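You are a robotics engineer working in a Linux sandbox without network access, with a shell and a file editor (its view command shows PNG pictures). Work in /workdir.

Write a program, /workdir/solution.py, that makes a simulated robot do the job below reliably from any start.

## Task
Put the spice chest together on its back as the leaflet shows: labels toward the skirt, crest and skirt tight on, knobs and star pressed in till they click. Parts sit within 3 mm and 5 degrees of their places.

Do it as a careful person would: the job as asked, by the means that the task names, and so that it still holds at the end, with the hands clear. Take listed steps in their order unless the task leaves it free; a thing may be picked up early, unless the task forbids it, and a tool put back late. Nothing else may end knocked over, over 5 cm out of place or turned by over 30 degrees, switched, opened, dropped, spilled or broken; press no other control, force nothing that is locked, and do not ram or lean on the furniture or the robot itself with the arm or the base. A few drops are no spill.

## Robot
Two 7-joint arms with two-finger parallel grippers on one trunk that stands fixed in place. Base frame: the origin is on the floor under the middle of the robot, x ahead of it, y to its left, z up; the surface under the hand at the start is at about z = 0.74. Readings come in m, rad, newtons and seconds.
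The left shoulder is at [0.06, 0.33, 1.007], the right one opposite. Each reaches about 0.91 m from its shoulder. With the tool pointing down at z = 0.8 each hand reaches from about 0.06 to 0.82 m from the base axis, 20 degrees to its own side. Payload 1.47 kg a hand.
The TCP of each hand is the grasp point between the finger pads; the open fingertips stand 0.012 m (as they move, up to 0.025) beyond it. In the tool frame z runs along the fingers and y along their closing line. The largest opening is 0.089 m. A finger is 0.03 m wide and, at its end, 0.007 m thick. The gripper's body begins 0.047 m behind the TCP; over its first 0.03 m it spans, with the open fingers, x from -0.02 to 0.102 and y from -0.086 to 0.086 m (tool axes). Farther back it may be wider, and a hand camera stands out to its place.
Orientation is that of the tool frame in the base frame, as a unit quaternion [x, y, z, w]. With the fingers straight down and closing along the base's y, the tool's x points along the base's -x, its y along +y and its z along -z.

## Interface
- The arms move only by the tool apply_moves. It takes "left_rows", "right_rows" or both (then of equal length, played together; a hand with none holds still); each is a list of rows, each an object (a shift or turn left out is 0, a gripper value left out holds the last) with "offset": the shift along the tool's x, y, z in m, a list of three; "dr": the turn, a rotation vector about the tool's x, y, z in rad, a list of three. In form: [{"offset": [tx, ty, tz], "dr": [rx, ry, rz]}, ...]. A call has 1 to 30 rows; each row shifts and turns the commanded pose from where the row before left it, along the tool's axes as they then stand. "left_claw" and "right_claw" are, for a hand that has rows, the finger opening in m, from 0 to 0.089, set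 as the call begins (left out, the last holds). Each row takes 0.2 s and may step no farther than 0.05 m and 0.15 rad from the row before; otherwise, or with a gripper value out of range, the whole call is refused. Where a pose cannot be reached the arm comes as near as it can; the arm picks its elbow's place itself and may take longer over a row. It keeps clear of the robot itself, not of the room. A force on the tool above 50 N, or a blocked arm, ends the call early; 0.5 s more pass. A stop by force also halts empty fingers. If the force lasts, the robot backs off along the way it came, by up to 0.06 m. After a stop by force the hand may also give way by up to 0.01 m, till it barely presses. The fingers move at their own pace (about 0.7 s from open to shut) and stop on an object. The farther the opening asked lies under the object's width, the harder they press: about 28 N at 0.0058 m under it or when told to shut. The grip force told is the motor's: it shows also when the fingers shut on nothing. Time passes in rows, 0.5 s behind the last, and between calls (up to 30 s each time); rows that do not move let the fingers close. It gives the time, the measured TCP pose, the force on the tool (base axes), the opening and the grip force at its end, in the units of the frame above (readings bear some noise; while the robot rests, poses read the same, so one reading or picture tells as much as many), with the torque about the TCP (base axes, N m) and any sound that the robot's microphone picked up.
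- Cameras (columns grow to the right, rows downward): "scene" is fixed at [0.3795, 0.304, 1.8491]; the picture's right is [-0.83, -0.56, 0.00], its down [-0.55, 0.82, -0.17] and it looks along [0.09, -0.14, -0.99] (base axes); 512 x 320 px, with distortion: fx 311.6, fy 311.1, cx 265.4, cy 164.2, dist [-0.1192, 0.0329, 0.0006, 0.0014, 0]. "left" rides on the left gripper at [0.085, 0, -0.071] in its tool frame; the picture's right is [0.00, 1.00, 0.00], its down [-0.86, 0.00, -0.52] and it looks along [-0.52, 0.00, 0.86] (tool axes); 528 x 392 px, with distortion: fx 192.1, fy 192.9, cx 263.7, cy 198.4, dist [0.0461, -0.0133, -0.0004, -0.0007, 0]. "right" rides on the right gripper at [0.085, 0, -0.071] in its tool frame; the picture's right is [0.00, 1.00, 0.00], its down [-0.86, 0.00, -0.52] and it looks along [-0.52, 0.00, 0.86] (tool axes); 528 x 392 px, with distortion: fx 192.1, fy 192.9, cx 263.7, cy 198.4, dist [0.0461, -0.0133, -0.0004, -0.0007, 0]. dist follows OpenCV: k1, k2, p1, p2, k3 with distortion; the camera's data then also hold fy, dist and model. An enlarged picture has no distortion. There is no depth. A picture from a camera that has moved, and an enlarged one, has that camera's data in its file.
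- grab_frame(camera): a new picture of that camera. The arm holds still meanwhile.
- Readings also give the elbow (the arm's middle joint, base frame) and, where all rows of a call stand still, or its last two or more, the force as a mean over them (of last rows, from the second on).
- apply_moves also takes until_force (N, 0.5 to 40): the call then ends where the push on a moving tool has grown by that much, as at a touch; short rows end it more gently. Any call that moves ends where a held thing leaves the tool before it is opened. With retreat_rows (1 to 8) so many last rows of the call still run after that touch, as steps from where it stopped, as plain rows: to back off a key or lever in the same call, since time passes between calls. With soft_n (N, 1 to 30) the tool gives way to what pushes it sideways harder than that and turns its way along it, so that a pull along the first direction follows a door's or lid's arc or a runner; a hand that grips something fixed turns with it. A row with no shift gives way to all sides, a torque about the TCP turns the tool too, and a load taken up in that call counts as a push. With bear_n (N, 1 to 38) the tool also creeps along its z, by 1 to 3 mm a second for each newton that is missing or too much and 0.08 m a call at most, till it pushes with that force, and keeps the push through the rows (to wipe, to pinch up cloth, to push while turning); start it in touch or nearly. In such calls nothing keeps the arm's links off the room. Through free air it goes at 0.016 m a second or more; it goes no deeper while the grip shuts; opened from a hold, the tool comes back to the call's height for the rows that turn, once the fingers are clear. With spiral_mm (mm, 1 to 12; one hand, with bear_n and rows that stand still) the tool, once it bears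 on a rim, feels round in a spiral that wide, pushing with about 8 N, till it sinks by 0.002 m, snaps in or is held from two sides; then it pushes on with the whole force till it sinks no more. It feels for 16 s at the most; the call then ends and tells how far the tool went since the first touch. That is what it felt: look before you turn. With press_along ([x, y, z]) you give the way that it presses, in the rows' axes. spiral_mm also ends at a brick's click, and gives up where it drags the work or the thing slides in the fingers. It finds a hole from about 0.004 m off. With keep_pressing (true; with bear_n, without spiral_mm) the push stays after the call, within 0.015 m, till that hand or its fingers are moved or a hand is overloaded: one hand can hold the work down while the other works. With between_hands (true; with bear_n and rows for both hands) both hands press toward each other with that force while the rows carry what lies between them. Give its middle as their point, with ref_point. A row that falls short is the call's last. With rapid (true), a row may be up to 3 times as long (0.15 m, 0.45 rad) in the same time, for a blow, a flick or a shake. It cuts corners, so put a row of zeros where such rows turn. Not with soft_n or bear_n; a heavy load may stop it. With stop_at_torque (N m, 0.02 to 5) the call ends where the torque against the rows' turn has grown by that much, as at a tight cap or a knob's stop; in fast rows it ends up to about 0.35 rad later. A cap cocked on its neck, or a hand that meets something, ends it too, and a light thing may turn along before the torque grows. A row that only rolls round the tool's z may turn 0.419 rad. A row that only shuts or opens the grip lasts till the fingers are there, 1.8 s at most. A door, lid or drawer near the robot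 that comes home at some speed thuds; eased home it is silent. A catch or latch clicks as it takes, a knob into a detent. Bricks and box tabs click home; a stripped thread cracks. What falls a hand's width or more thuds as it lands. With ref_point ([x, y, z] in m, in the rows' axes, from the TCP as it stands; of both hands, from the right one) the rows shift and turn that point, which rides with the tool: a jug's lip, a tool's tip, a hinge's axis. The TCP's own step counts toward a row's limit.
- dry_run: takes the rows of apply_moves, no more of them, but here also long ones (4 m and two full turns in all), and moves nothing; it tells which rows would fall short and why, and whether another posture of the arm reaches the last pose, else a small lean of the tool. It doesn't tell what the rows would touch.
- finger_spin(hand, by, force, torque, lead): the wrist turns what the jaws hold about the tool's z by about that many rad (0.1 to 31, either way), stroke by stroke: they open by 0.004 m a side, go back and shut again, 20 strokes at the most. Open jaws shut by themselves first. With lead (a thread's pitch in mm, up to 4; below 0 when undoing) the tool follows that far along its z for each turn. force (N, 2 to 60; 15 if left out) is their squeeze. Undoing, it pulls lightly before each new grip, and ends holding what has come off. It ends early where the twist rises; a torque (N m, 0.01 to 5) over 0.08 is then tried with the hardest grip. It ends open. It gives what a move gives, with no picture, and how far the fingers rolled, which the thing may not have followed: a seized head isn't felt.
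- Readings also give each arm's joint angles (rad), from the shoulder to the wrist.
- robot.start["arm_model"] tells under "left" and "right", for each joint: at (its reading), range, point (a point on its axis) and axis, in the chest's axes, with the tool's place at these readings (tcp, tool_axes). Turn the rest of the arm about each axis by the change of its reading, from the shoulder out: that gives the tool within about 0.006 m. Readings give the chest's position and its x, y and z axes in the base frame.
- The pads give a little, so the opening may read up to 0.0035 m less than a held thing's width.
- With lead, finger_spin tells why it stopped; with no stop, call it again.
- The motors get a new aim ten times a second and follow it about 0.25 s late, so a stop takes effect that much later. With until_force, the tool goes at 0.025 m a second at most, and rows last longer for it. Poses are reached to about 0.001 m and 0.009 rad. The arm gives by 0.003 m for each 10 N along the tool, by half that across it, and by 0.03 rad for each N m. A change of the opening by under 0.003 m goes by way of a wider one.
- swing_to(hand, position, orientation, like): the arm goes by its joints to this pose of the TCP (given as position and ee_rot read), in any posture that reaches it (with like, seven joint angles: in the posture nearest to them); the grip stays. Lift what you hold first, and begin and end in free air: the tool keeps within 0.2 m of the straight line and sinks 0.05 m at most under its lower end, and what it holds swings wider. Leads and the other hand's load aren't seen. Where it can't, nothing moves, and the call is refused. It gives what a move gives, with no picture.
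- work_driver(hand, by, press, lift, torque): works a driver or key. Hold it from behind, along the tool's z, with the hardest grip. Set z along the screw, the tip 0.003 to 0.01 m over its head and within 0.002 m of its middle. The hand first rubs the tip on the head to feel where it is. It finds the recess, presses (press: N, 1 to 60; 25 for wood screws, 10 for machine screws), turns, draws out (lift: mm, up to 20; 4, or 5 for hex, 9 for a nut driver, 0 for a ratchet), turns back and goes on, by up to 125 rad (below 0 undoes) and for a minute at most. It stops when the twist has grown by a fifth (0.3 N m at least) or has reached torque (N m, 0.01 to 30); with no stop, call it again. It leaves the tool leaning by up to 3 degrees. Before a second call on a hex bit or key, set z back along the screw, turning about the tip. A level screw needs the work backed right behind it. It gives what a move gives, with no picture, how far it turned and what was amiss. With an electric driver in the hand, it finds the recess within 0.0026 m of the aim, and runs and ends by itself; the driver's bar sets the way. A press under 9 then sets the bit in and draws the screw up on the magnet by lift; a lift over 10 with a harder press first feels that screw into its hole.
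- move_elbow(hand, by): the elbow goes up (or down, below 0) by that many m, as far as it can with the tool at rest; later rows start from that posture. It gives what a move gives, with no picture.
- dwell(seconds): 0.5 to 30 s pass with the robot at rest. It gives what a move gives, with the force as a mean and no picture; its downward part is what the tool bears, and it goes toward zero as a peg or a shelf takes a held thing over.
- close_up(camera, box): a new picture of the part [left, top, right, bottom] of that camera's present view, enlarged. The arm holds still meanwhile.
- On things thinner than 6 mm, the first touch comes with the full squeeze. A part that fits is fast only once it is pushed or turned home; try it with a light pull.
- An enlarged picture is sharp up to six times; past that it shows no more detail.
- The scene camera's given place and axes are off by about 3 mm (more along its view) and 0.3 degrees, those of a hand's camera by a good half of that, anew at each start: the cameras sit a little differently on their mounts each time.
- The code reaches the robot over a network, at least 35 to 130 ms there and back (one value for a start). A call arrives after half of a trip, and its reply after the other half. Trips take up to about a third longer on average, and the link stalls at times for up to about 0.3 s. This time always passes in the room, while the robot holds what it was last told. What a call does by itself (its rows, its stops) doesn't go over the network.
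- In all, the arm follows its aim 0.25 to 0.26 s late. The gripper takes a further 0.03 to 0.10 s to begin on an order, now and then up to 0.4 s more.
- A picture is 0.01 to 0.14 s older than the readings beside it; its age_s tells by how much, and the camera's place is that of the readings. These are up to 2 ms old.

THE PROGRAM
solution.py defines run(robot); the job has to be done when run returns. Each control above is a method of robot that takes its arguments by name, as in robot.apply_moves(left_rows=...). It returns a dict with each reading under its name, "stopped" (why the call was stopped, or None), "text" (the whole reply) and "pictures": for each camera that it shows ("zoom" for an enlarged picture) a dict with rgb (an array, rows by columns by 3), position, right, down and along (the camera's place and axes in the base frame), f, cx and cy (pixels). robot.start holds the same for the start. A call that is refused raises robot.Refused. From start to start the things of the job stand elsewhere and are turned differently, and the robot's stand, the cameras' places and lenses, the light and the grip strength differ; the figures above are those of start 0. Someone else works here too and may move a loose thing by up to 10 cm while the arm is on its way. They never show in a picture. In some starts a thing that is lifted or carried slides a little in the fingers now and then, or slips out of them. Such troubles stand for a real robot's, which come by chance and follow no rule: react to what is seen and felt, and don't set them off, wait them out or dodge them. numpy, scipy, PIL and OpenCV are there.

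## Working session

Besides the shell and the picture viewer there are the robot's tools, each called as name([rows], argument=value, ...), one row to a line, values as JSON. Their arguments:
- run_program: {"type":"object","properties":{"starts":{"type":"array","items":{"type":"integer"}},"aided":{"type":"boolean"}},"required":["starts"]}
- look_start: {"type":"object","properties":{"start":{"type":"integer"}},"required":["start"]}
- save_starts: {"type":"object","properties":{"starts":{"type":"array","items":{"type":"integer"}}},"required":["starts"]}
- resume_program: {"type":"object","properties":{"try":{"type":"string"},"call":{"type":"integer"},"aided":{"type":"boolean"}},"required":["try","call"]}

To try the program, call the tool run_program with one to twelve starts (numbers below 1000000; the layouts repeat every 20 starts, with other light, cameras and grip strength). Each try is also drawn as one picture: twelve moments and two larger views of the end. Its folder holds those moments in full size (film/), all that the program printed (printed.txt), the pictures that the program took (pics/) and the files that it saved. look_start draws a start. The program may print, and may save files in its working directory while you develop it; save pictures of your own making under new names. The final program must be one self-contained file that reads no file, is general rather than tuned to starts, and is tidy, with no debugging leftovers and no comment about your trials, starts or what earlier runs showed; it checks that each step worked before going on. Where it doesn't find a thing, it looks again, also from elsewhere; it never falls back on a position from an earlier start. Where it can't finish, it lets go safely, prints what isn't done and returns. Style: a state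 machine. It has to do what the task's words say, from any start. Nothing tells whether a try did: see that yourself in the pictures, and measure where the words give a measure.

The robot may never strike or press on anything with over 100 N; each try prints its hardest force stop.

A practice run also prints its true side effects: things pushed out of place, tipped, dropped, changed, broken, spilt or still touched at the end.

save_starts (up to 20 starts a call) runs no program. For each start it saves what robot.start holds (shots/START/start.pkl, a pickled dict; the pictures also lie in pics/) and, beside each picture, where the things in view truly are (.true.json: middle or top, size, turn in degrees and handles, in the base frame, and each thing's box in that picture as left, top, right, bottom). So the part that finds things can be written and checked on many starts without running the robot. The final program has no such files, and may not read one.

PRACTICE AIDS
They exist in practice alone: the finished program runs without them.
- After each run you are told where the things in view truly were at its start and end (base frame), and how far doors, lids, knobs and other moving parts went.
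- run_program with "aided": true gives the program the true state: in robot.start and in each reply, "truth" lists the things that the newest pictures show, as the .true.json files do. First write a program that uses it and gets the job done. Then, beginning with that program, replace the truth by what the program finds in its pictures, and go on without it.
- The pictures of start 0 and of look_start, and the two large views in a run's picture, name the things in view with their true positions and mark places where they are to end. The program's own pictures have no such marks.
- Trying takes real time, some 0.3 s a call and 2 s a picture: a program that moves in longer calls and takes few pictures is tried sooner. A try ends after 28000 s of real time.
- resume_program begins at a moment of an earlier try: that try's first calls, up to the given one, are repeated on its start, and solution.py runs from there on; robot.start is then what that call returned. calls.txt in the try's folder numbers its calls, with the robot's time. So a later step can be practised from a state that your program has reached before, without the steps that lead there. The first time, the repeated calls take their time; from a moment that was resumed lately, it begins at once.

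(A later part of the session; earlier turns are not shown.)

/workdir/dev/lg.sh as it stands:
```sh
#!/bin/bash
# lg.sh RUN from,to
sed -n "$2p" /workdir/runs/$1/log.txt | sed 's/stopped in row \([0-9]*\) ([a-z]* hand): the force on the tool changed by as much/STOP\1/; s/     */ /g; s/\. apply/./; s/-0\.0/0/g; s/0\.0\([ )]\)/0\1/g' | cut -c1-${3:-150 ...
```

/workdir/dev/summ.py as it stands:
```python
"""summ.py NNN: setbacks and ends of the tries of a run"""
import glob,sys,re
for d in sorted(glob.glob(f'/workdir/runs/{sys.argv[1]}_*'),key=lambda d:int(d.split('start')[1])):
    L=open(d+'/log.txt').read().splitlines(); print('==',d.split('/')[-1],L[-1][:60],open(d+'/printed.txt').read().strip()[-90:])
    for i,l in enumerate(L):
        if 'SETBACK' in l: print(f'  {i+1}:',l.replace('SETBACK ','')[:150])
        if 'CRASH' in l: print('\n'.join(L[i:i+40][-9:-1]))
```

```bash
cd /workdir && python dev/summ.py 021; n=$(grep -n "GRIP long" runs/021_start48/log.txt | head -1 | cut -d: -f1); dev/lg.sh 021_start48 $n,+45 140 | grep -v UNSEEN; n=$(grep -n "HOOK drop" runs/021_start41/log.txt | cut -d: -f1); dev/lg.sh 021_start41 $n,+14 140
```

```text
== 021_start41 [ 405 c199] cpu 98.80 wall 422.03  drawer, blue drawer, cream drawer, brown drawer, star, knob, knob, knob, knob, knob, knob
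  34: [ 142 c65] long divider : hook
  36: [ 143 c66] long divider : it has slipped out of the fingers
  44: [ 189 c97] None : the case or the long divider is not to be seen
  48: [ 248 c125] None : the case or the long divider is not to be seen
  52: [ 306 c155] None : the case or the long divider is not to be seen
  56: [ 372 c184] long divider : there is no way to move it
  58: [ 393 c188] long divider : no hand gets there
  61: [ 396 c191] long divider : no hand gets there
  64: [ 399 c194] long divider : no hand gets there
  67: [ 401 c197] long divider : no hand gets there
== 021_start48 [ 308 c155] cpu 68.29 wall 357.44  drawer, blue drawer, cream drawer, brown drawer, star, knob, knob, knob, knob, knob, knob
  61: [ 193 c96] long divider : one end is caught on the rim
  85: [ 254 c123] long divider : it does not go in
[ 167 c82] GRIP long divider l tool (800.8 381.8 798.1 91.2 15.7) lift 0.00 open 24.53 cost 1.62 table 
[ 170 c83] . l 13   F (0.1 -0.1 0) T (0.1 0.1 0) w 24.90 off (0.2 -0.6 0.5)
[ 172 c84] . l 1   F (-0.8 -0.2 0.8) T (0.2 0.6 -0.5) w 6.00 off (-0.1 -0.7 0.3)
[ 173 c85] HOOK pivot
[ 182 c90] CARRY long divider
[ 184 c92] hand long divider v 26 ok 0.73 0.80 (0.2 0.1 1.3 0 -0.1 0) lean 0.14
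[ 184 c93] trk case v 27 ok 0.83 0.82 (-0.2 -0.3 0 0 0 0)
[ 184 c93] PLACE long divider l tool (585.6 183.3 794.7 0 14.9) lift 0.00 open 13.00 cost 0.03 case GOAL
[ 186 c94] . l 7   F (-0.3 0.8 -1.1) T (-0.3 0.1 0) w 6.00 off (-0.1 -0.7 57.7)
[ 192 c95] . l 24   F (1.7 -0.2 -0.8) T (-0.5 -0.2 0.3) w 6.00 off (-0.6 -1.3 50.4)
[ 193 c96] . l 3   F (-0.2 0.4 3.2) T (-0.1 -3.0 0.6) w 6.00 off (-0.4 -1.8 46.4)
[ 193 c96] SETBACK long divider : one end is caught on the rim
[ 193 c96] RECOVER long divider
[ 194 c97] SEARCH long divider
[ 201 c100] loaded swing (0.6 -0.1 -0.7 0 0.3 0 -0.2) (0 0)
[ 203 c102] found knob None
[ 203 c102] CARRY long divider
[ 203 c102] LEVEL long divider
[ 209 c104] trk case v 30 ok 0.84 0.87 (0.6 0.3 0.1 0 0 0.1)
[ 213 c105] . l 21 stopped in row 18 (left hand): the force on the tool changed by as muc  F (0.3 -0.2 0) T (-0.2 0.4 0.2) w 6.00 off (6.9 -
[ 214 c106] CARRY long divider
[ 224 c111] hand long divider v 31 ok 0.86 0.77 (-0.5 0.3 -0.3 -0.1 0 0.1) lean 0.64
[ 224 c112] trk case v 32 ok 0.81 0.88 (-0.5 0 0 0 0 0)
[ 224 c112] PLACE long divider l tool (584.0 183.8 794.7 -0.2 14.3) lift 0.00 open 13.00 cost 0.02 case GOAL
[ 226 c113] . l 7   F (-0.3 0.3 -0.7) T (0.4 0 0) w 6.00 off (-1.6 0.6 58.4)
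[ 232 c114] . l 24   F (0 0.4 3.9) T (-0.1 2.3 0.4) w 6.00 off (-1.2 1.9 52.7)
[ 233 c115] . l 3 STOP3  F (-0.7 0.7 0.7) T (-0.2 0.8 0) w 6.00 off (-1.0 1.7 52.1)
[ 233 c116] fit case v 33 ok 0.82 0.79 (-0.1 0.9 0 0 0 -0.4)
[ 234 c117] . l 11 STOP3  F (0.1 -0.5 0.1) T (0.3 -0.1 0) w 6.00 off (-0.8 1.0 50)
[ 239 c118] . l 24   F (-0.5 -0.3 2.9) T (0 2.8 0.2) w 6.00 off (-2.4 -0.1 48.1)
[ 241 c119] . l 10 STOP4  F (0.1 -0.2 0) T (-0.2 -0.2 -0.3) w 6.00 off (-1.9 0.4 40.7)
[ 246 c120] . l 24   F (1.5 -1.1 -0.6) T (0 0.2 -0.1) w 6.00 off (-2.0 0.8 39.1)
[ 248 c121] . l 8 STOP5  F (-0.9 0.2 0.8) T (-0.1 -0.7 0) w 6.00 off (-1.1 0.4 27.3)
[ 253 c122] . l 24   F (1.8 -0.4 2.5) T (-0.1 2.2 0.5) w 6.00 off (-2.9 0.9 26.9)
[ 254 c123] . l 6 STOP4  F (-1.5 0.9 2.6) T (0.1 -1.2 0.4) w 6.00 off (-2.1 0.6 23.2)
[ 254 c123] SETBACK long divider : it does not go in
[ 254 c123] RECOVER long divider
[ 255 c124] SEARCH long divider
[ 262 c128] found knob None
[ 262 c128] CARRY long divider
[ 262 c128] LEVEL long divider
[ 268 c130] trk case v 36 ok 0.83 0.87 (0.3 0.3 0 0 0 -0.1)
[ 273 c131] . l 21 stopped in row 18 (left hand): the force on the tool changed by as muc  F (0.5 -0.1 0.6) T (-0.2 0.8 0.1) w 6.00 off (4.2
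[ 274 c132] CARRY long divider
[ 283 c137] hand long divider v 37 ok 0.88 0.73 (1.2 -0.1 -0.2 0.1 0 -0.3) lean 0.13
[ 283 c138] trk case v 38 ok 0.82 0.86 (-0.3 -0.5 0.1 0 0 0.1)
[ 142 c65] HOOK drop at (713.5 448.7 838.9 63.1 0.2)
[ 142 c65] SETBACK long divider : hook
[ 142 c65] RECOVER long divider
[ 143 c66] SETBACK long divider : it has slipped out of the fingers
[ 143 c66] SEARCH long divider
[ 148 c70] found long divider None
[ 148 c70] fit long divider v 20 BAD 0.39 -0.92 (0 0.4 0.5 0.5 0.1 -0.1)
[ 148 c70] SURVEY long divider
[ 189 c97] found long divider None
[ 189 c97] fit long divider v 31 BAD 0.41 -0.97 (0.3 -0.3 0.2 -0.1 -0.6 -0.3)
[ 189 c97] cpu survey 15.34
[ 189 c97] SETBACK None : the case or the long divider is not to be seen
[ 189 c97] SURVEY None
[ 248 c125] found long divider None
[ 248 c125] cpu survey 13.86
```

View /workdir/runs/021_start41/film.png

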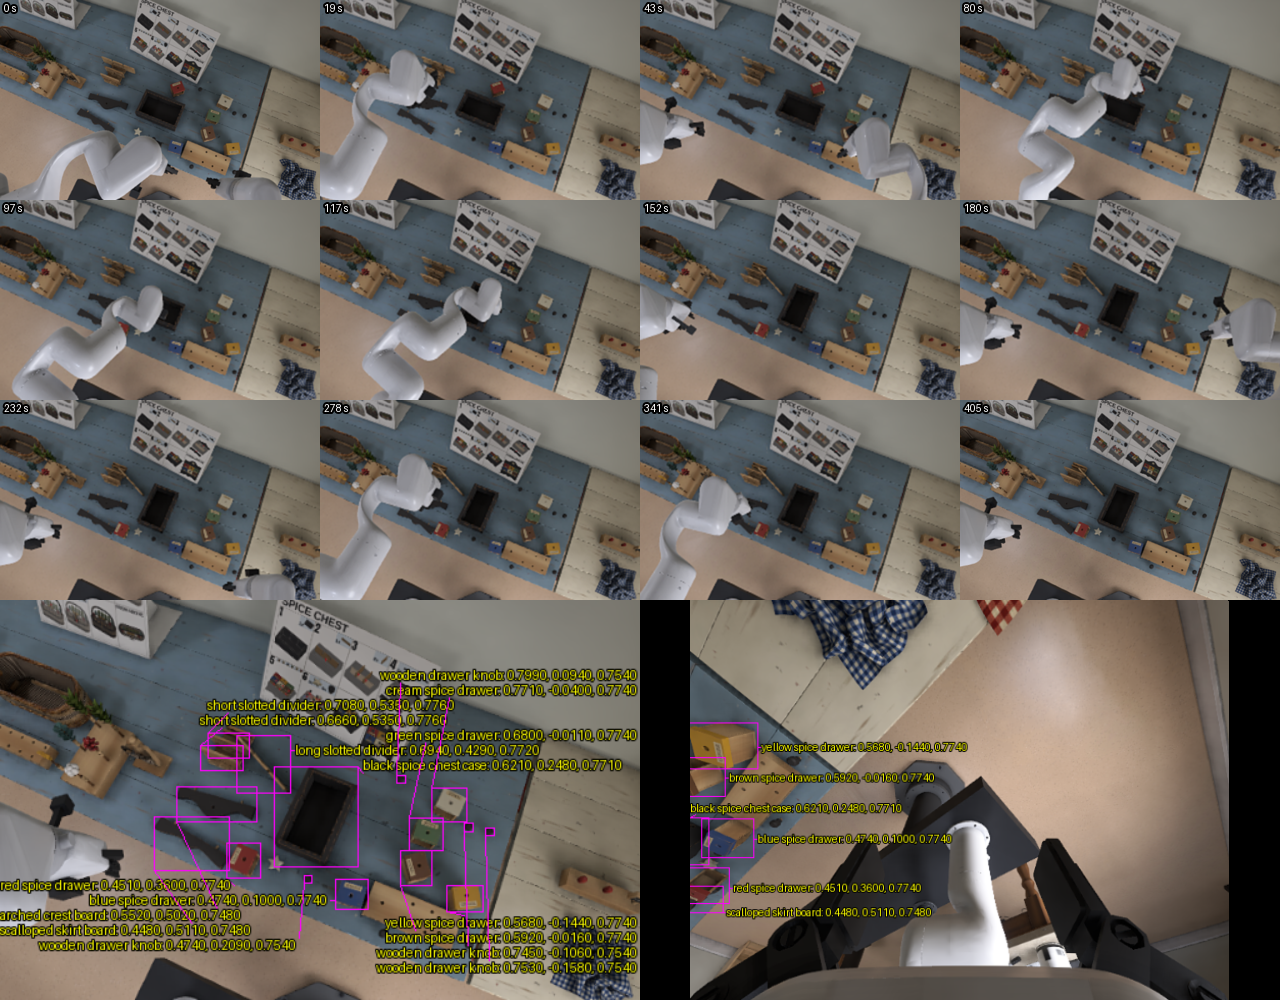

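```bash
cd /workdir && wc -l src/* && ls dev
```

```text
    27 src/00_head.py
    91 src/10_geometry.py
    75 src/20_kinematics.py
   265 src/30_shapes.py
   325 src/40_vision.py
    64 src/45_calibration.py
   185 src/50_arm.py
   145 src/55_parts.py
   315 src/60_scene.py
   332 src/65_planner.py
    81 src/70_pilot.py
   640 src/80_job.py
  2545 total
ba.py
base.py
build.py
cal0.py
cal1.py
col.py
d1.py
d2.py
d3.py
dbg.py
e1.py
e2.py
e3.py
e4.py
lg.sh
lib.py
m1.py
m2.py
m3.py
m4.py
m5.py
m6.py
m7.py
m8.py
mock.py
mont.py
ov.py
rep.py
rp.py
sc.py
scp.py
shots.py
summ.py
t1.py
t2.py
t3.py
t4.py
t5.py
t6.py
tail.py
vis0.py
vt.py
x0.py
x1.py
x_drop.py
x_plan.py
x_rack.py
```

```bash
cd /workdir && cat src/80_job.py
```

```text
# ---------------------------------------------------------------------------------------------
# The job
# ---------------------------------------------------------------------------------------------

MEETING = shift(0.48, 0, 0.97)      # where one hand passes a part to the other


class State(enum.Enum):
    """Each state is handled by the method of Job that has its name, which returns the next state."""
    SURVEY = 'look over the whole table'
    SEARCH = 'look round one place'
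    CHOOSE = 'decide what comes next'
    APPROACH = 'go over a part and look at it'
    GRIP = 'grip it and lift it'
    CARRY = 'take it over its next place and look at both'
    HAND_OVER = 'pass a divider that lay flat to the other hand, which pinches its faces'
    LEVEL = 'set a divider straight in the fingers'
    PLACE = 'put it in or down, and let go'
    CHECK = 'see that it is where it should be'
    PRESS = 'press it home from above'
    PUSH = 'push a board onto the case'
    INSPECT = 'look over the finished chest'
    RECOVER = 'get clear after a setback'
    STOP = 'let go and stand clear'


class Job:
    """The state machine."""

    PATIENCE = 14       # setbacks with one part before the job is given up
    MOST_STEPS = 500    # the whole job takes about 150
    TIGHT = 2.2 * MM    # a board whose gap looks narrower than this is on

    def __init__(self, robot):
        self.rig, self.scene = Rig(robot), Scene()
        self.pilot, self.planner = Pilot(self.rig, self.scene), Planner(self.scene, self.rig.arms)
        scene = self.scene
        self.steps = [[scene.long], scene.shorts, scene.boards, scene.drawers, [scene.star], scene.knobs]
        self.done, self.pressed = set(), set()
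        self.setbacks, self.moves = collections.Counter(), collections.Counter()
        self.surveys = self.looks = 0
        self.squared_up = False
        self.part, self.goals, self.must_stop, self.stance = None, [], False, None
        self.tumbled = self.crooked = False
        self.focus = None       # where to search

    def run(self):
        state = State.SURVEY
        for _ in range(self.MOST_STEPS):
            if state is State.STOP:
                break
            try:
                state = getattr(self, state.name.lower())()
            except (Setback, self.rig.robot.Refused) as setback:
                state = self.note(setback, State.RECOVER)
        self.stop()

    def note(self, setback, state):
        """Counts a setback; goes on with that state unless there were too many."""
        print(f'{self.part.name if self.part else "table"}: {setback}')
        self.setbacks[self.part] += 1
        return state if self.setbacks[self.part] <= self.PATIENCE else State.STOP

    # Where the parts belong

    def board_seat(self, board):
        return turn(Z, 0 if board is self.scene.crest else np.pi) @ shift(y=CASE_SIDE)

    def board_offset(self, board):
        """How a board lies off its seat: along the case, away from it, and turned."""
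        return untwist(inverse(self.scene.case.frame @ self.board_seat(board)) @ board.frame)[[0, 1, 5]]

    def lined_up(self, board):
        if board.frame is None:
            return False
        along, gap, angle = self.board_offset(board)
        return abs(along) < 12 * MM and -6 * MM < gap < 65 * MM and abs(angle) < 8 * DEG

    def is_on(self, board, play):
        return self.lined_up(board) and self.board_offset(board)[1] < play

    def seats(self, part):
        """The free spots in which a part may end."""
        scene = self.scene
        if part in scene.boards:
            return [Spot(self.board_seat(part) @ shift(y=gap), scene.case, cost=5 * (gap - BOARD_GAPS[0]))
                    for gap in BOARD_GAPS]
        if part is scene.star:
            seat = Spot(shift(0, 28.5 * MM, BOARD_THICKNESS - PEG), scene.crest, PEG, 4 * MM, open_side=Y)
            return [seat] if scene.crest in self.done else []
        if part in scene.knobs:
            return [Spot(shift(0, 4 * MM, DRAWER_HEIGHT - PEG), drawer, PEG, 4 * MM) for drawer in scene.drawers
                    if drawer in self.done and drawer.guests in ([], [part])]
        if part in scene.drawers:
            row, column = divmod(scene.drawers.index(part), 3)
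            locals_, drop = [shift((column - 1) * CELL_X, (1 - 2 * row) * CELL_Y)], 27 * MM
        elif part in scene.shorts:
            taken = [other.local[0, 3] for other in scene.shorts if other in self.done]
            locals_ = [shift(x) @ turn(Z, np.pi / 2) for x in (-GROOVE, GROOVE) if all(x * t < 0 for t in taken)]
            drop = 27 * MM
        else:
            locals_, drop = [np.eye(4)], 0
        return [Spot(raised(local, CASE_FLOOR), scene.case, CASE_TOP - CASE_FLOOR, drop) for local in locals_]

    # Finding things

    def survey(self):
        scene, views = self.scene, []
        for arm in self.rig.lookers:
            own = self.pilot.survey(arm, self.surveys)
            if not self.surveys:
                calibrate(arm.lens, own)
            views += own
        if not self.surveys:
            scene.explore(views, [arm.lens for arm in self.rig.arms])
        else:
            scene.review(views)
        self.surveys += 1
        self.adopt(views)
        return self.resume()

    def search(self):
        known = self.scene.standing()
        views = self.pilot.look_round(np.r_[self.focus[:2], TABLE + 0.02])
        self.scene.review(views, self.focus + np.array([[-0.17], [0.17]]))
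        self.adopt(views)
        wanted = known + [self.scene.case] + [self.part] * (self.part is not None)
        return State.SURVEY if any(thing.frame is None for thing in wanted) else self.resume()

    def adopt(self, views):
        """The part that was last handled may be in its place after all."""
        part = self.part
        if part is None or part is self.scene.case or part.host or part.held:
            return
        found = part.frame
        for spot in self.seats(part):
            if spot.depth and spot.host.frame is not None:
                part.put(spot.local, spot.host)
                near = (found is not None and norm(found[:2, 3] - part.frame[:2, 3]) < 7 * MM
                        and apart(found @ part.kind.twins, part.frame)[1].min() < 0.3)
                if near or self.proud(part, views) is not None:
                    return
        part.put(found)

    def resume(self):
        if self.rig.holder is None:
            return State.CHOOSE
        self.orient()
        if any(goal.host and goal.host.frame is None for goal in self.goals):
            return self.note('its place is not to be seen', State.SURVEY)
        return State.CARRY

    def lost(self, thing, why):
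        """Forgets where a thing is, to search round where it was."""
        self.focus = thing.middle
        self.done.discard(thing)
        self.pressed.discard(thing)
        thing.put(None)
        return self.note(why, State.SEARCH)

    def misses(self, thing, views):
        """Notes the exact pose of a thing, and with the case that of its boards. Returns a state if it isn't there."""
        scene, before = self.scene, thing.frame
        riders = [board for board in scene.boards if thing is scene.case and self.is_on(board, 2 * self.TIGHT)]
        if not scene.confirm(thing, views):
            self.focus = thing.middle
            return self.note(f'the {thing.name} is not where it was', State.SEARCH)
        for board in riders:
            board.put(thing.frame @ inverse(before) @ board.frame)
            fit = scene.refit(board, views, least=0.5)
            if fit and fit.merit > CONVINCING:
                board.put(fit.frame)
        return None

    # Deciding

    def choose(self):
        scene = self.scene
        self.part, self.looks = None, 0
        if scene.case.frame is None or scene.long.frame is None:
            return self.note('the case or the long divider is not to be seen', State.SURVEY)
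        self.orient()
        self.done -= {board for board in scene.boards if not self.is_on(board, 1.5 * self.TIGHT)}
        if 'pop' in self.rig.sounds:
            self.done -= set(scene.pegs)
            self.pressed -= set(scene.pegs)
        self.rig.sounds.clear()
        if self.case_is_free and (state := self.make_room()):
            return state
        self.reserve(scene.case.frame)
        for step in self.steps:
            parts = [part for part in step if part not in self.done]
            if parts:
                return self.begin(parts)
        return State.INSPECT

    @property
    def case_is_free(self):
        """Whether the case can still be lifted, and either side of it be taken for the top."""
        return not any(map(self.lined_up, self.scene.boards)) and not self.done & set(self.scene.drawers)

    def orient(self):
        """The case looks the same both ways round; a board that is on it tells which side is the top."""
        if self.scene.case.frame is not None and not self.scene.case.held and self.case_is_free:
            self.scene.case.turn_round()
            if self.case_is_free:
                self.scene.case.turn_round()

    def reserve(self, site):
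        gaps = {board: 0 if board in self.done else BOARD_GAPS[-1] for board in self.scene.boards}
        zones = [CASE_ZONE] + [zone for board, gap in gaps.items() for zone in self.planner.lane(board, gap)]
        self.planner.reserved = [(site, zone) for zone in zones]

    def make_room(self):
        """Sees to it that the case lies with room for both boards. Returns None once it does."""
        case = self.scene.case
        sites, staying = self.planner.sites()
        if self.moves[case] >= 4:
            sites, staying = sites[staying], staying[staying]
        for site, stays in zip(sites[:40:4], staying[:40:4]):
            if stays:
                if apart(site, case.frame)[1] > 1:
                    case.turn_round()
                return None
            self.reserve(site)
            blockers = [thing for thing, blocks in self.planner.blockers(site, [CASE_ZONE]).items() if blocks]
            if self.move_aside(blockers):
                return State.APPROACH
            if not blockers and self.take_on(case, [Spot(site)]):
                return State.APPROACH
        return None

    def begin(self, parts):
        """Takes on one of the parts of a step or, if none can be moved, something that is in the way."""
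        scene = self.scene
        known = sorted((part for part in parts if part.frame is not None), key=lambda part: norm(part.middle - scene.case.middle))
        for self.part in known:
            if self.part.host not in (None, *scene.fixtures):
                return State.PRESS
        in_the_way = []
        for part in known:
            if part in scene.boards:
                blocking = self.planner.blockers(scene.case.frame, self.planner.lane(part), scene.boards if self.lined_up(part) else [part])
                in_the_way += [thing for thing in blocking if blocking[thing]]
                if self.lined_up(part):
                    self.part = part
                    return State.PUSH
                if any(blocking.values()):
                    continue
            if self.take_on(part, self.seats(part)):
                return State.APPROACH
        if self.move_aside(in_the_way):
            return State.APPROACH
        for part in known:
            middle, reach = np.r_[part.middle[:2], TABLE], (part.shape.radius + 0.04) / MM
            site, zone = pose(middle), ((-reach, -reach, -9), (reach, reach, 99))
            self.planner.reserved.append((site, zone))
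            near = self.planner.blockers(site, [zone], [part, *self.done])
            if self.move_aside([thing for thing in near if near[thing]]):
                return State.APPROACH
        self.part = (known or parts)[0]
        if not known:
            return self.note('it is not to be seen', State.SURVEY)
        self.focus = self.part.middle
        return self.note('there is no way to move it', State.SEARCH)

    def move_aside(self, things):
        """Takes on one of the things, to put it down out of the way. None is moved about for ever."""
        return any(self.take_on(thing, self.seats(thing), must_stop=True) for thing in things if self.moves[thing] < 3)

    def take_on(self, part, goals, must_stop=False):
        """Makes a part the one to be moved next, if there is a way."""
        self.part, self.goals, self.must_stop = part, goals, must_stop
        return self.plan()

    def plan(self):
        """Finds the next stance. A drawer that has fallen over is stood up first, so that its label can be seen."""
        scene, part, goals = self.scene, self.part, self.goals
        if not part.held:
            self.tumbled = lean(part.frame) > 0.2
        if self.tumbled and part in scene.drawers:
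            goals = [spot for spot in self.planner.stops(part) if lean(spot.frame) < 0.2]
        if self.tumbled and part in scene.dividers:
            goals = self.meeting_spots()
        self.stance = self.planner.plan(part, goals, self.must_stop)
        return self.stance is not None

    def meeting_spots(self):
        """Where a flat divider can be held out, with its upper edge toward an arm that reaches the case."""
        spans = [norm((self.scene.case.middle - arm.chain.shoulder)[:2]) for arm in self.rig.arms]
        return [Spot(MEETING @ turn(X, -np.sign(arm.chain.shoulder[1]) * np.pi / 4), giver=self.rig.other(arm))
                for arm, span in zip(self.rig.arms, spans) if span <= max(min(spans), 0.64)]

    # Moving a part

    def hover(self):
        """The pose from which the hand looks before it goes down."""
        stance = self.stance
        if self.part.held:
            return raised(stance.tool, stance.spot.depth + 0.028)
        return raised(stance.tool, self.over_the_top() + 0.025)

    def over_the_top(self):
        """How far the hand has to rise from its grip to have the fingertips above the part."""
        tips = place(self.stance.tool, Hand.at(self.stance.grip.width).finger_points)
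        return self.part.corners[:, 2].max() - tips[:, 2].min()

    def in_position(self, arm):
        distance, angle = apart(self.hover(), arm.aim)
        return self.stance.arm is arm and distance < 0.02 and angle < 0.35

    def look_again(self, state):
        """The picture has changed the plan: the hand goes where the new one begins."""
        self.looks += 1
        return state if self.looks % 4 else self.note('the plan keeps changing', state)

    def approach(self):
        scene, part, arm = self.scene, self.part, self.stance.arm
        self.pilot.travel(arm, self.hover(), self.stance.opening)
        view = arm.look(part.root.corners + np.array([[[-0.015]], [[0.015]]]))
        if part.host:
            if state := self.misses(part.root, [view]):
                return state
            with part.by_itself():
                fit = scene.refit(part, [view])
            if not (fit and fit.good):
< truncated lines 329-330 >
...rse(part.host.frame) @ fit.frame, part.host)
        elif not scene.identify(part, [view]):
            return self.lost(part, 'it is not where it was')
        if not self.plan():
            return self.note('there is no way to move it as it lies', State.CHOOSE)
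        return State.GRIP if self.in_position(arm) else self.look_again(State.APPROACH)

    def grip(self):
        part, stance, arm = self.part, self.stance, self.stance.arm
        above = arm.reachable(raised(stance.tool, self.over_the_top() + 5 * MM))[0]
        blocked = arm.feel([above, stance.tool], 5, claw=stance.opening)
        if not blocked or arm.tool[2, 3] < stance.tool[2, 3] + 2 * MM:
            arm.grip(0)
        if not arm.feels(stance.grip.width):
            self.planner.shunned[stance.grip, arm] = self.planner.shunned.get((stance.grip, arm), 0) + 0.2
            arm.grip(stance.opening)
            raise Setback('the fingers met something on the way' if blocked else 'the fingers did not close on it')
        miss = (inverse(stance.tool) @ arm.tool)[:3, 3] * (1, 0, 1)
        self.done.discard(part)
        self.pressed.discard(part)
        arm.take(part, Grip(stance.grip.tool @ pose(miss), stance.grip.width))
        self.crooked = False
        arm.glide(stance.spot.way_out(0.022) @ arm.aim, 0.04)
        self.moves[part] += 1
        return State.CARRY if self.moves[part] < 7 else self.note('it has been moved too often', State.CARRY)

    def see_hold(self, arm):
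        """Checks that the part is still held, and notes how it sits in the fingers."""
        if not arm.feels(arm.hold.width):
            raise Setback('it is no longer held as it was')
        fit = self.scene.fit_in_hand(self.part, arm.look(self.part.corners + np.array([[[-0.01]], [[0.01]]])), arm.tool)
        if fit.good:
            arm.take(self.part, Grip(inverse(fit.frame) @ arm.tool, arm.hold.width))

    def carry(self):
        arm = self.rig.holder
        if self.crooked:
            return State.LEVEL
        if not self.plan():
            self.must_stop = not self.must_stop
            raise Setback('there is no way to put it down')
        self.pilot.travel(arm, self.hover())
        self.see_hold(arm)
        if self.stance.spot.giver:
            return State.HAND_OVER
        host = self.stance.spot.host
        if host and (state := self.misses(host.root, [arm.look()])):
            return state
        if not self.plan():
            raise Setback('there is no way to put it down')
        return State.PLACE if self.in_position(arm) else self.look_again(State.CARRY)

    def hand_over(self):
        part, giver = self.part, self.rig.holder
        taker = self.rig.other(giver)
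        aside = shift(x=-8 * MM * np.sign(giver.hold.tool[0, 3]))
        grips = [Grip(aside @ grip.tool, grip.width) for grip in part.kind.grips if lean(grip.tool @ DOWN) < 0.1]
        joints, good = taker.chain.solve(part.frame @ np.array([grip.tool for grip in grips]))
        grip, back = grips[np.argmin(np.abs(joints[:, 6]) + 10 * ~good)], shift(z=-0.09)
        tool, opening = part.frame @ grip.tool, grip.width + 0.02
        self.pilot.cross(taker, tool @ back, opening)
        if not taker.feel([tool @ shift(z=-0.035), tool], 5):
            taker.grip(0)
        if not taker.feels(grip.width):
            taker.grip(opening)
            taker.glide(tool @ back)
            raise Setback('the other hand did not get hold of it')
        hold = Grip(grip.tool @ pose((inverse(tool) @ taker.tool)[:3, 3] * (1, 0, 1)), grip.width)
        giver.grip(giver.width + GRIP_ROOM)
        giver.take(None, None)
        taker.take(part, hold)
        self.tumbled = self.must_stop = False
        giver.glide(giver.aim @ back)
        return State.CARRY

    def level(self):
        """Sets the divider's lower edge on the rim of the case, where it swivels level and shows how far it has slid."""
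        part, arm, case = self.part, self.rig.holder, self.scene.case
        self.crooked = False
        rim = shift(y=57.5 * MM) if part is self.scene.long else shift(x=97.2 * MM) @ turn(Z, np.pi / 2)
        stance = self.planner.plan(part, [Spot(raised(twin @ rim, CASE_TOP), case) for twin in case.kind.twins])
        if stance is None or stance.spot.host is not case:
            return State.CARRY
        self.pilot.travel(arm, raised(stance.tool, 0.04))
        if state := self.misses(case, [arm.look()]):
            self.crooked = True
            return state
        if not arm.feel([raised(stance.tool, 0.035), raised(stance.tool, -0.02)], 9, 0.015):
            raise Setback('it did not meet the rim of the case')
        arm.take(part, Grip(inverse(stance.spot.frame @ stance.twin) @ arm.tool, arm.hold.width))
        arm.rise(0.03)
        return State.CARRY

    def place(self):
        part, stance, arm, spot = self.part, self.stance, self.stance.arm, self.stance.spot
        self.rig.sounds.clear()
        # Should it not go in, a divider is levelled; anything else is put down and gripped anew.
        self.crooked = part in self.scene.dividers and not self.tumbled
        self.must_stop = not self.crooked
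        if spot.depth:
            self.insert(arm, stance)
        else:
            arm.feel([raised(stance.tool, 0.015), raised(stance.tool, stance.lift - 1.5 * MM)], 4)
            if arm.tool[2, 3] > stance.tool[2, 3] + 8 * MM:
                raise Setback('it met something on the way down')
        arm.grip(stance.opening)
        arm.take(None, None)
        part.put(*((spot.local @ stance.twin, spot.host) if spot.depth else (spot.frame @ stance.twin,)))
        arm.rise(self.over_the_top() - stance.lift + 0.03)
        return State.CHECK

    def insert(self, arm, stance):
        """Lowers the held part into its host, as far as the fingers can go with it."""
        spot, snug, racking = stance.spot, self.part in self.scene.dividers, stance.spot.host is self.scene.rack

        def lower(heights, force, speed=0.025):
            """Goes down to these heights over the spot, or till it meets that force; tells the height reached."""
            if arm.feel(raised(stance.tool, np.array(heights)), force, speed):
                arm.aim = raised(stance.tool, arm.tool[2, 3] - stance.tool[2, 3])
            return arm.tool[2, 3] - stance.tool[2, 3]

        leeway = 9 * MM if snug else 4.5 * MM
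        met = lower([spot.depth + 12 * MM, spot.depth + 1.5 * MM], 5) > spot.depth + leeway + 2 * MM
        if met and not (racking or self.clicked):
            raise Setback('it met something above its place')
        if snug and not racking:
            arm.rock(spot.frame[:3, :3], 2.2 * MM, 7 * MM)
            lower([spot.depth - 12 * MM], 5, 0.012)
            if abs(arm.torque @ arm.tool[:3, 1]) > 0.14:
                raise Setback('one end is caught on the rim')
            self.see_host(arm)
        force, speed = 12 if racking else 9 if snug else 5, 0.025 if spot.depth > PEG else 0.008
        for size in (1.5 * MM, 2.5 * MM, 2.5 * MM, None):
            if self.clicked or lower([stance.lift or -1 * MM], force, speed) < stance.lift + leeway or self.clicked:
                break
            if size is None:
                raise Setback('it does not go in')
            arm.rock(spot.frame[:3, :3], size, 3 * MM)
        if not (snug or self.clicked):
            self.see_host(arm)

    def see_host(self, arm):
        """Makes sure that the host is still under the hand."""
        root = self.stance.spot.host.root
        fit = self.scene.refit(root, [arm.look()])
        if fit and fit.merit < 0.6 and not self.clicked:
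            raise Setback(f'the {root.name} is not under it')

    def check(self):
        scene, part, views = self.scene, self.part, [self.rig.active.look()]
        if part.host is None:
            if part in scene.boards:
                scene.confirm(scene.case, views)
            return State.CHOOSE if scene.identify(part, views) else self.lost(part, 'it did not stay where it was put')
        if state := self.misses(part.root, views):
            return state
        if not self.clicked:
            proud = self.proud(part, views)
            if proud is None:
                proud = self.proud(part, self.pilot.look_round(part.middle, 0.18))
            if proud is None:
                return self.lost(part, 'it is not in its place')
            if part.host in scene.fixtures:
                return State.CHOOSE
            if part not in self.pressed and (proud > 3 * MM or part in scene.pegs):
                return State.PRESS
        self.done.add(part)
        return State.CHOOSE

    def proud(self, part, views):
        """How far a part stands above its seat; None if it isn't in it, or is turned in it."""
        scene = self.scene
        with part.by_itself():
            fit = scene.refit(part, views, slack=SEATED)
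        if not (fit and fit.good):
            return None
        offset = untwist(inverse(part.frame) @ fit.frame)
        turned = abs(offset[5]) > 4 * DEG and part not in scene.knobs
        if part in scene.drawers and not part.guests:
            with part.by_itself():
                part.put(fit.frame)
                turned |= scene.is_turned(part, views)
        return None if norm(offset[:2]) > 3.5 * MM or turned else offset[2]

    @property
    def clicked(self):
        """Whether the part in hand is a peg that has been heard to take."""
        return self.part in self.scene.pegs and bool(self.rig.sounds) and self.rig.sounds[-1] != 'pop'

    def press(self):
        scene, part = self.scene, self.part
        tilts = np.radians(either_way(0, 15, 30, 45))
        touches = product(shift(z=part.kind.shape.corners[:, 2].max()), round_the_clock(12), DOWN,
                          turn(Y, tilts) @ shift(x=14 * MM * np.sign(tilts), z=-fingertip(0)))
        ways = part.frame @ shift(z=np.array([0.005, 0.03])) @ touches[:, None]
        arm, way = Surroundings(scene).best_way(self.rig.arms, ways)
        touch = inverse(part.frame) @ raised(way[0], -0.005)
        self.pilot.travel(arm, way[1], 0)
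        if state := self.misses(part.root, [arm.look()]):
            return state
        home = part.frame @ touch
        arm.feel(raised(home, 0.012), 3)
        for force in (5, 10):
            arm.feel(raised(home, -0.012), force, 0.012)
            if self.clicked:
                break
        height = arm.tool[2, 3] - home[2, 3]
        arm.rise(0.035 - height)
        arm.grip(Arm.WIDEST / 2)
        if abs(height) > 3 * MM and not self.clicked:
            return self.note('it did not go home', State.CHECK)
        self.pressed.add(part)
        return State.CHECK

    def push(self):
        scene, board = self.scene, self.part

        def ways():
            along, gap, _ = self.board_offset(board)
            behind = board.kind.grips[0].width + np.array([gap + 24 * MM, gap + 24 * MM, 10.5 * MM])
            points = shift(along * np.array([1, 1, 0.5]), behind, fingertip(0) + np.array([0.045, 3.5 * MM, 3.5 * MM]))
            return scene.case.frame @ self.board_seat(board) @ points @ (turn(Z, [[np.pi / 2], [-np.pi / 2]]) @ DOWN)

        arm, way = Surroundings(scene, [board]).best_way(self.rig.arms, ways())
        if state := self.see_board(arm):
            return state
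        if not self.lined_up(board):
            return self.note('it no longer lies before its place', State.CHOOSE)
        way = min(ways(), key=lambda other: apart(other[0], way[0])[1])
        self.pilot.travel(arm, way[0])
        if arm.feel(way[1], 5) and arm.tool[2, 3] > way[1, 2, 3] + 3 * MM:
            raise Setback('the fingers met something behind it')
        arm.feel(way[2], 14)
        back = pose(8 * MM * unit(way[1, :3, 3] - way[2, :3, 3])) @ arm.aim
        arm.glide([back, raised(back, 0.03)], 0.06)
        board.put(scene.case.frame @ self.board_seat(board))
        if state := self.see_board(arm):
            return state
        along, gap, angle = self.board_offset(board)
        if abs(along) > 2.5 * MM or gap > self.TIGHT or abs(angle) > 1.5 * DEG:
            return self.note('it is not tight on', State.CHOOSE)
        self.done.add(board)
        return State.CHOOSE

    def see_board(self, arm):
        """Looks at case and board from over their joint. Returns the next state if one of them is gone."""
        case, board = self.scene.case, self.part
        joint = case.frame @ self.board_seat(board)
        tools = joint @ shift(0, 0.01, 0.145) @ turn(Z, np.radians([0, 45, 90, 135, 180])) @ DOWN
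        self.pilot.travel(arm, Surroundings(self.scene).best_way([arm], tools[:, None])[1][0], 0)
        view = arm.look(np.r_[case.corners, board.corners])
        return self.misses(case, [view]) or self.misses(board, [view])

    # The end

    def inspect(self):
        scene = self.scene
        if not self.squared_up:
            self.squared_up = True
            self.done -= set(scene.boards)
            return State.CHOOSE
        views = self.pilot.look_round(scene.case.middle, 0.22)
        for thing in scene.case, *scene.boards:
            if state := self.misses(thing, views):
                return state
        for self.part in scene.boards:
            if not self.is_on(self.part, self.TIGHT):
                self.done.discard(self.part)
                return self.note('it is no longer tight on', State.CHOOSE)
        for self.part in scene.drawers + scene.pegs:
            if self.proud(self.part, views) is None:
                self.squared_up = False
                return self.lost(self.part, 'it is no longer in its place')
        return State.STOP

    def recover(self):
        arm = self.rig.holder
        if arm and arm.width < arm.hold.width - 5 * MM:
            arm.take(None, None)
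            arm.grip(Arm.WIDEST / 2)
            return self.lost(self.part, 'it has slipped out of the fingers')
        for arm in self.rig.arms:
            if arm.tool[2, 3] < TABLE + 0.15:
                arm.rise(0.05)
        if self.part is None or self.part.frame is None:
            return State.SURVEY
        self.focus = self.part.middle
        return State.SEARCH

    def stop(self):
        def trying():
            return contextlib.suppress(Setback, self.rig.robot.Refused)

        if arm := self.rig.holder:
            with trying():
                if self.take_on(arm.load, [], must_stop=True):
                    self.pilot.travel(arm, self.hover())
            with trying():
                arm.feel(raised(arm.aim, -0.3), 4)
            with trying():
                arm.grip(arm.width + GRIP_ROOM)
            arm.take(None, None)
        for arm in self.rig.arms:
            with trying():
                self.pilot.park(arm)
        undone = [part.name for step in self.steps for part in step if part not in self.done]
        print('Not done: ' + ', '.join(undone) if undone else 'The spice chest is put together.')


def run(robot):
    Job(robot).run()
```

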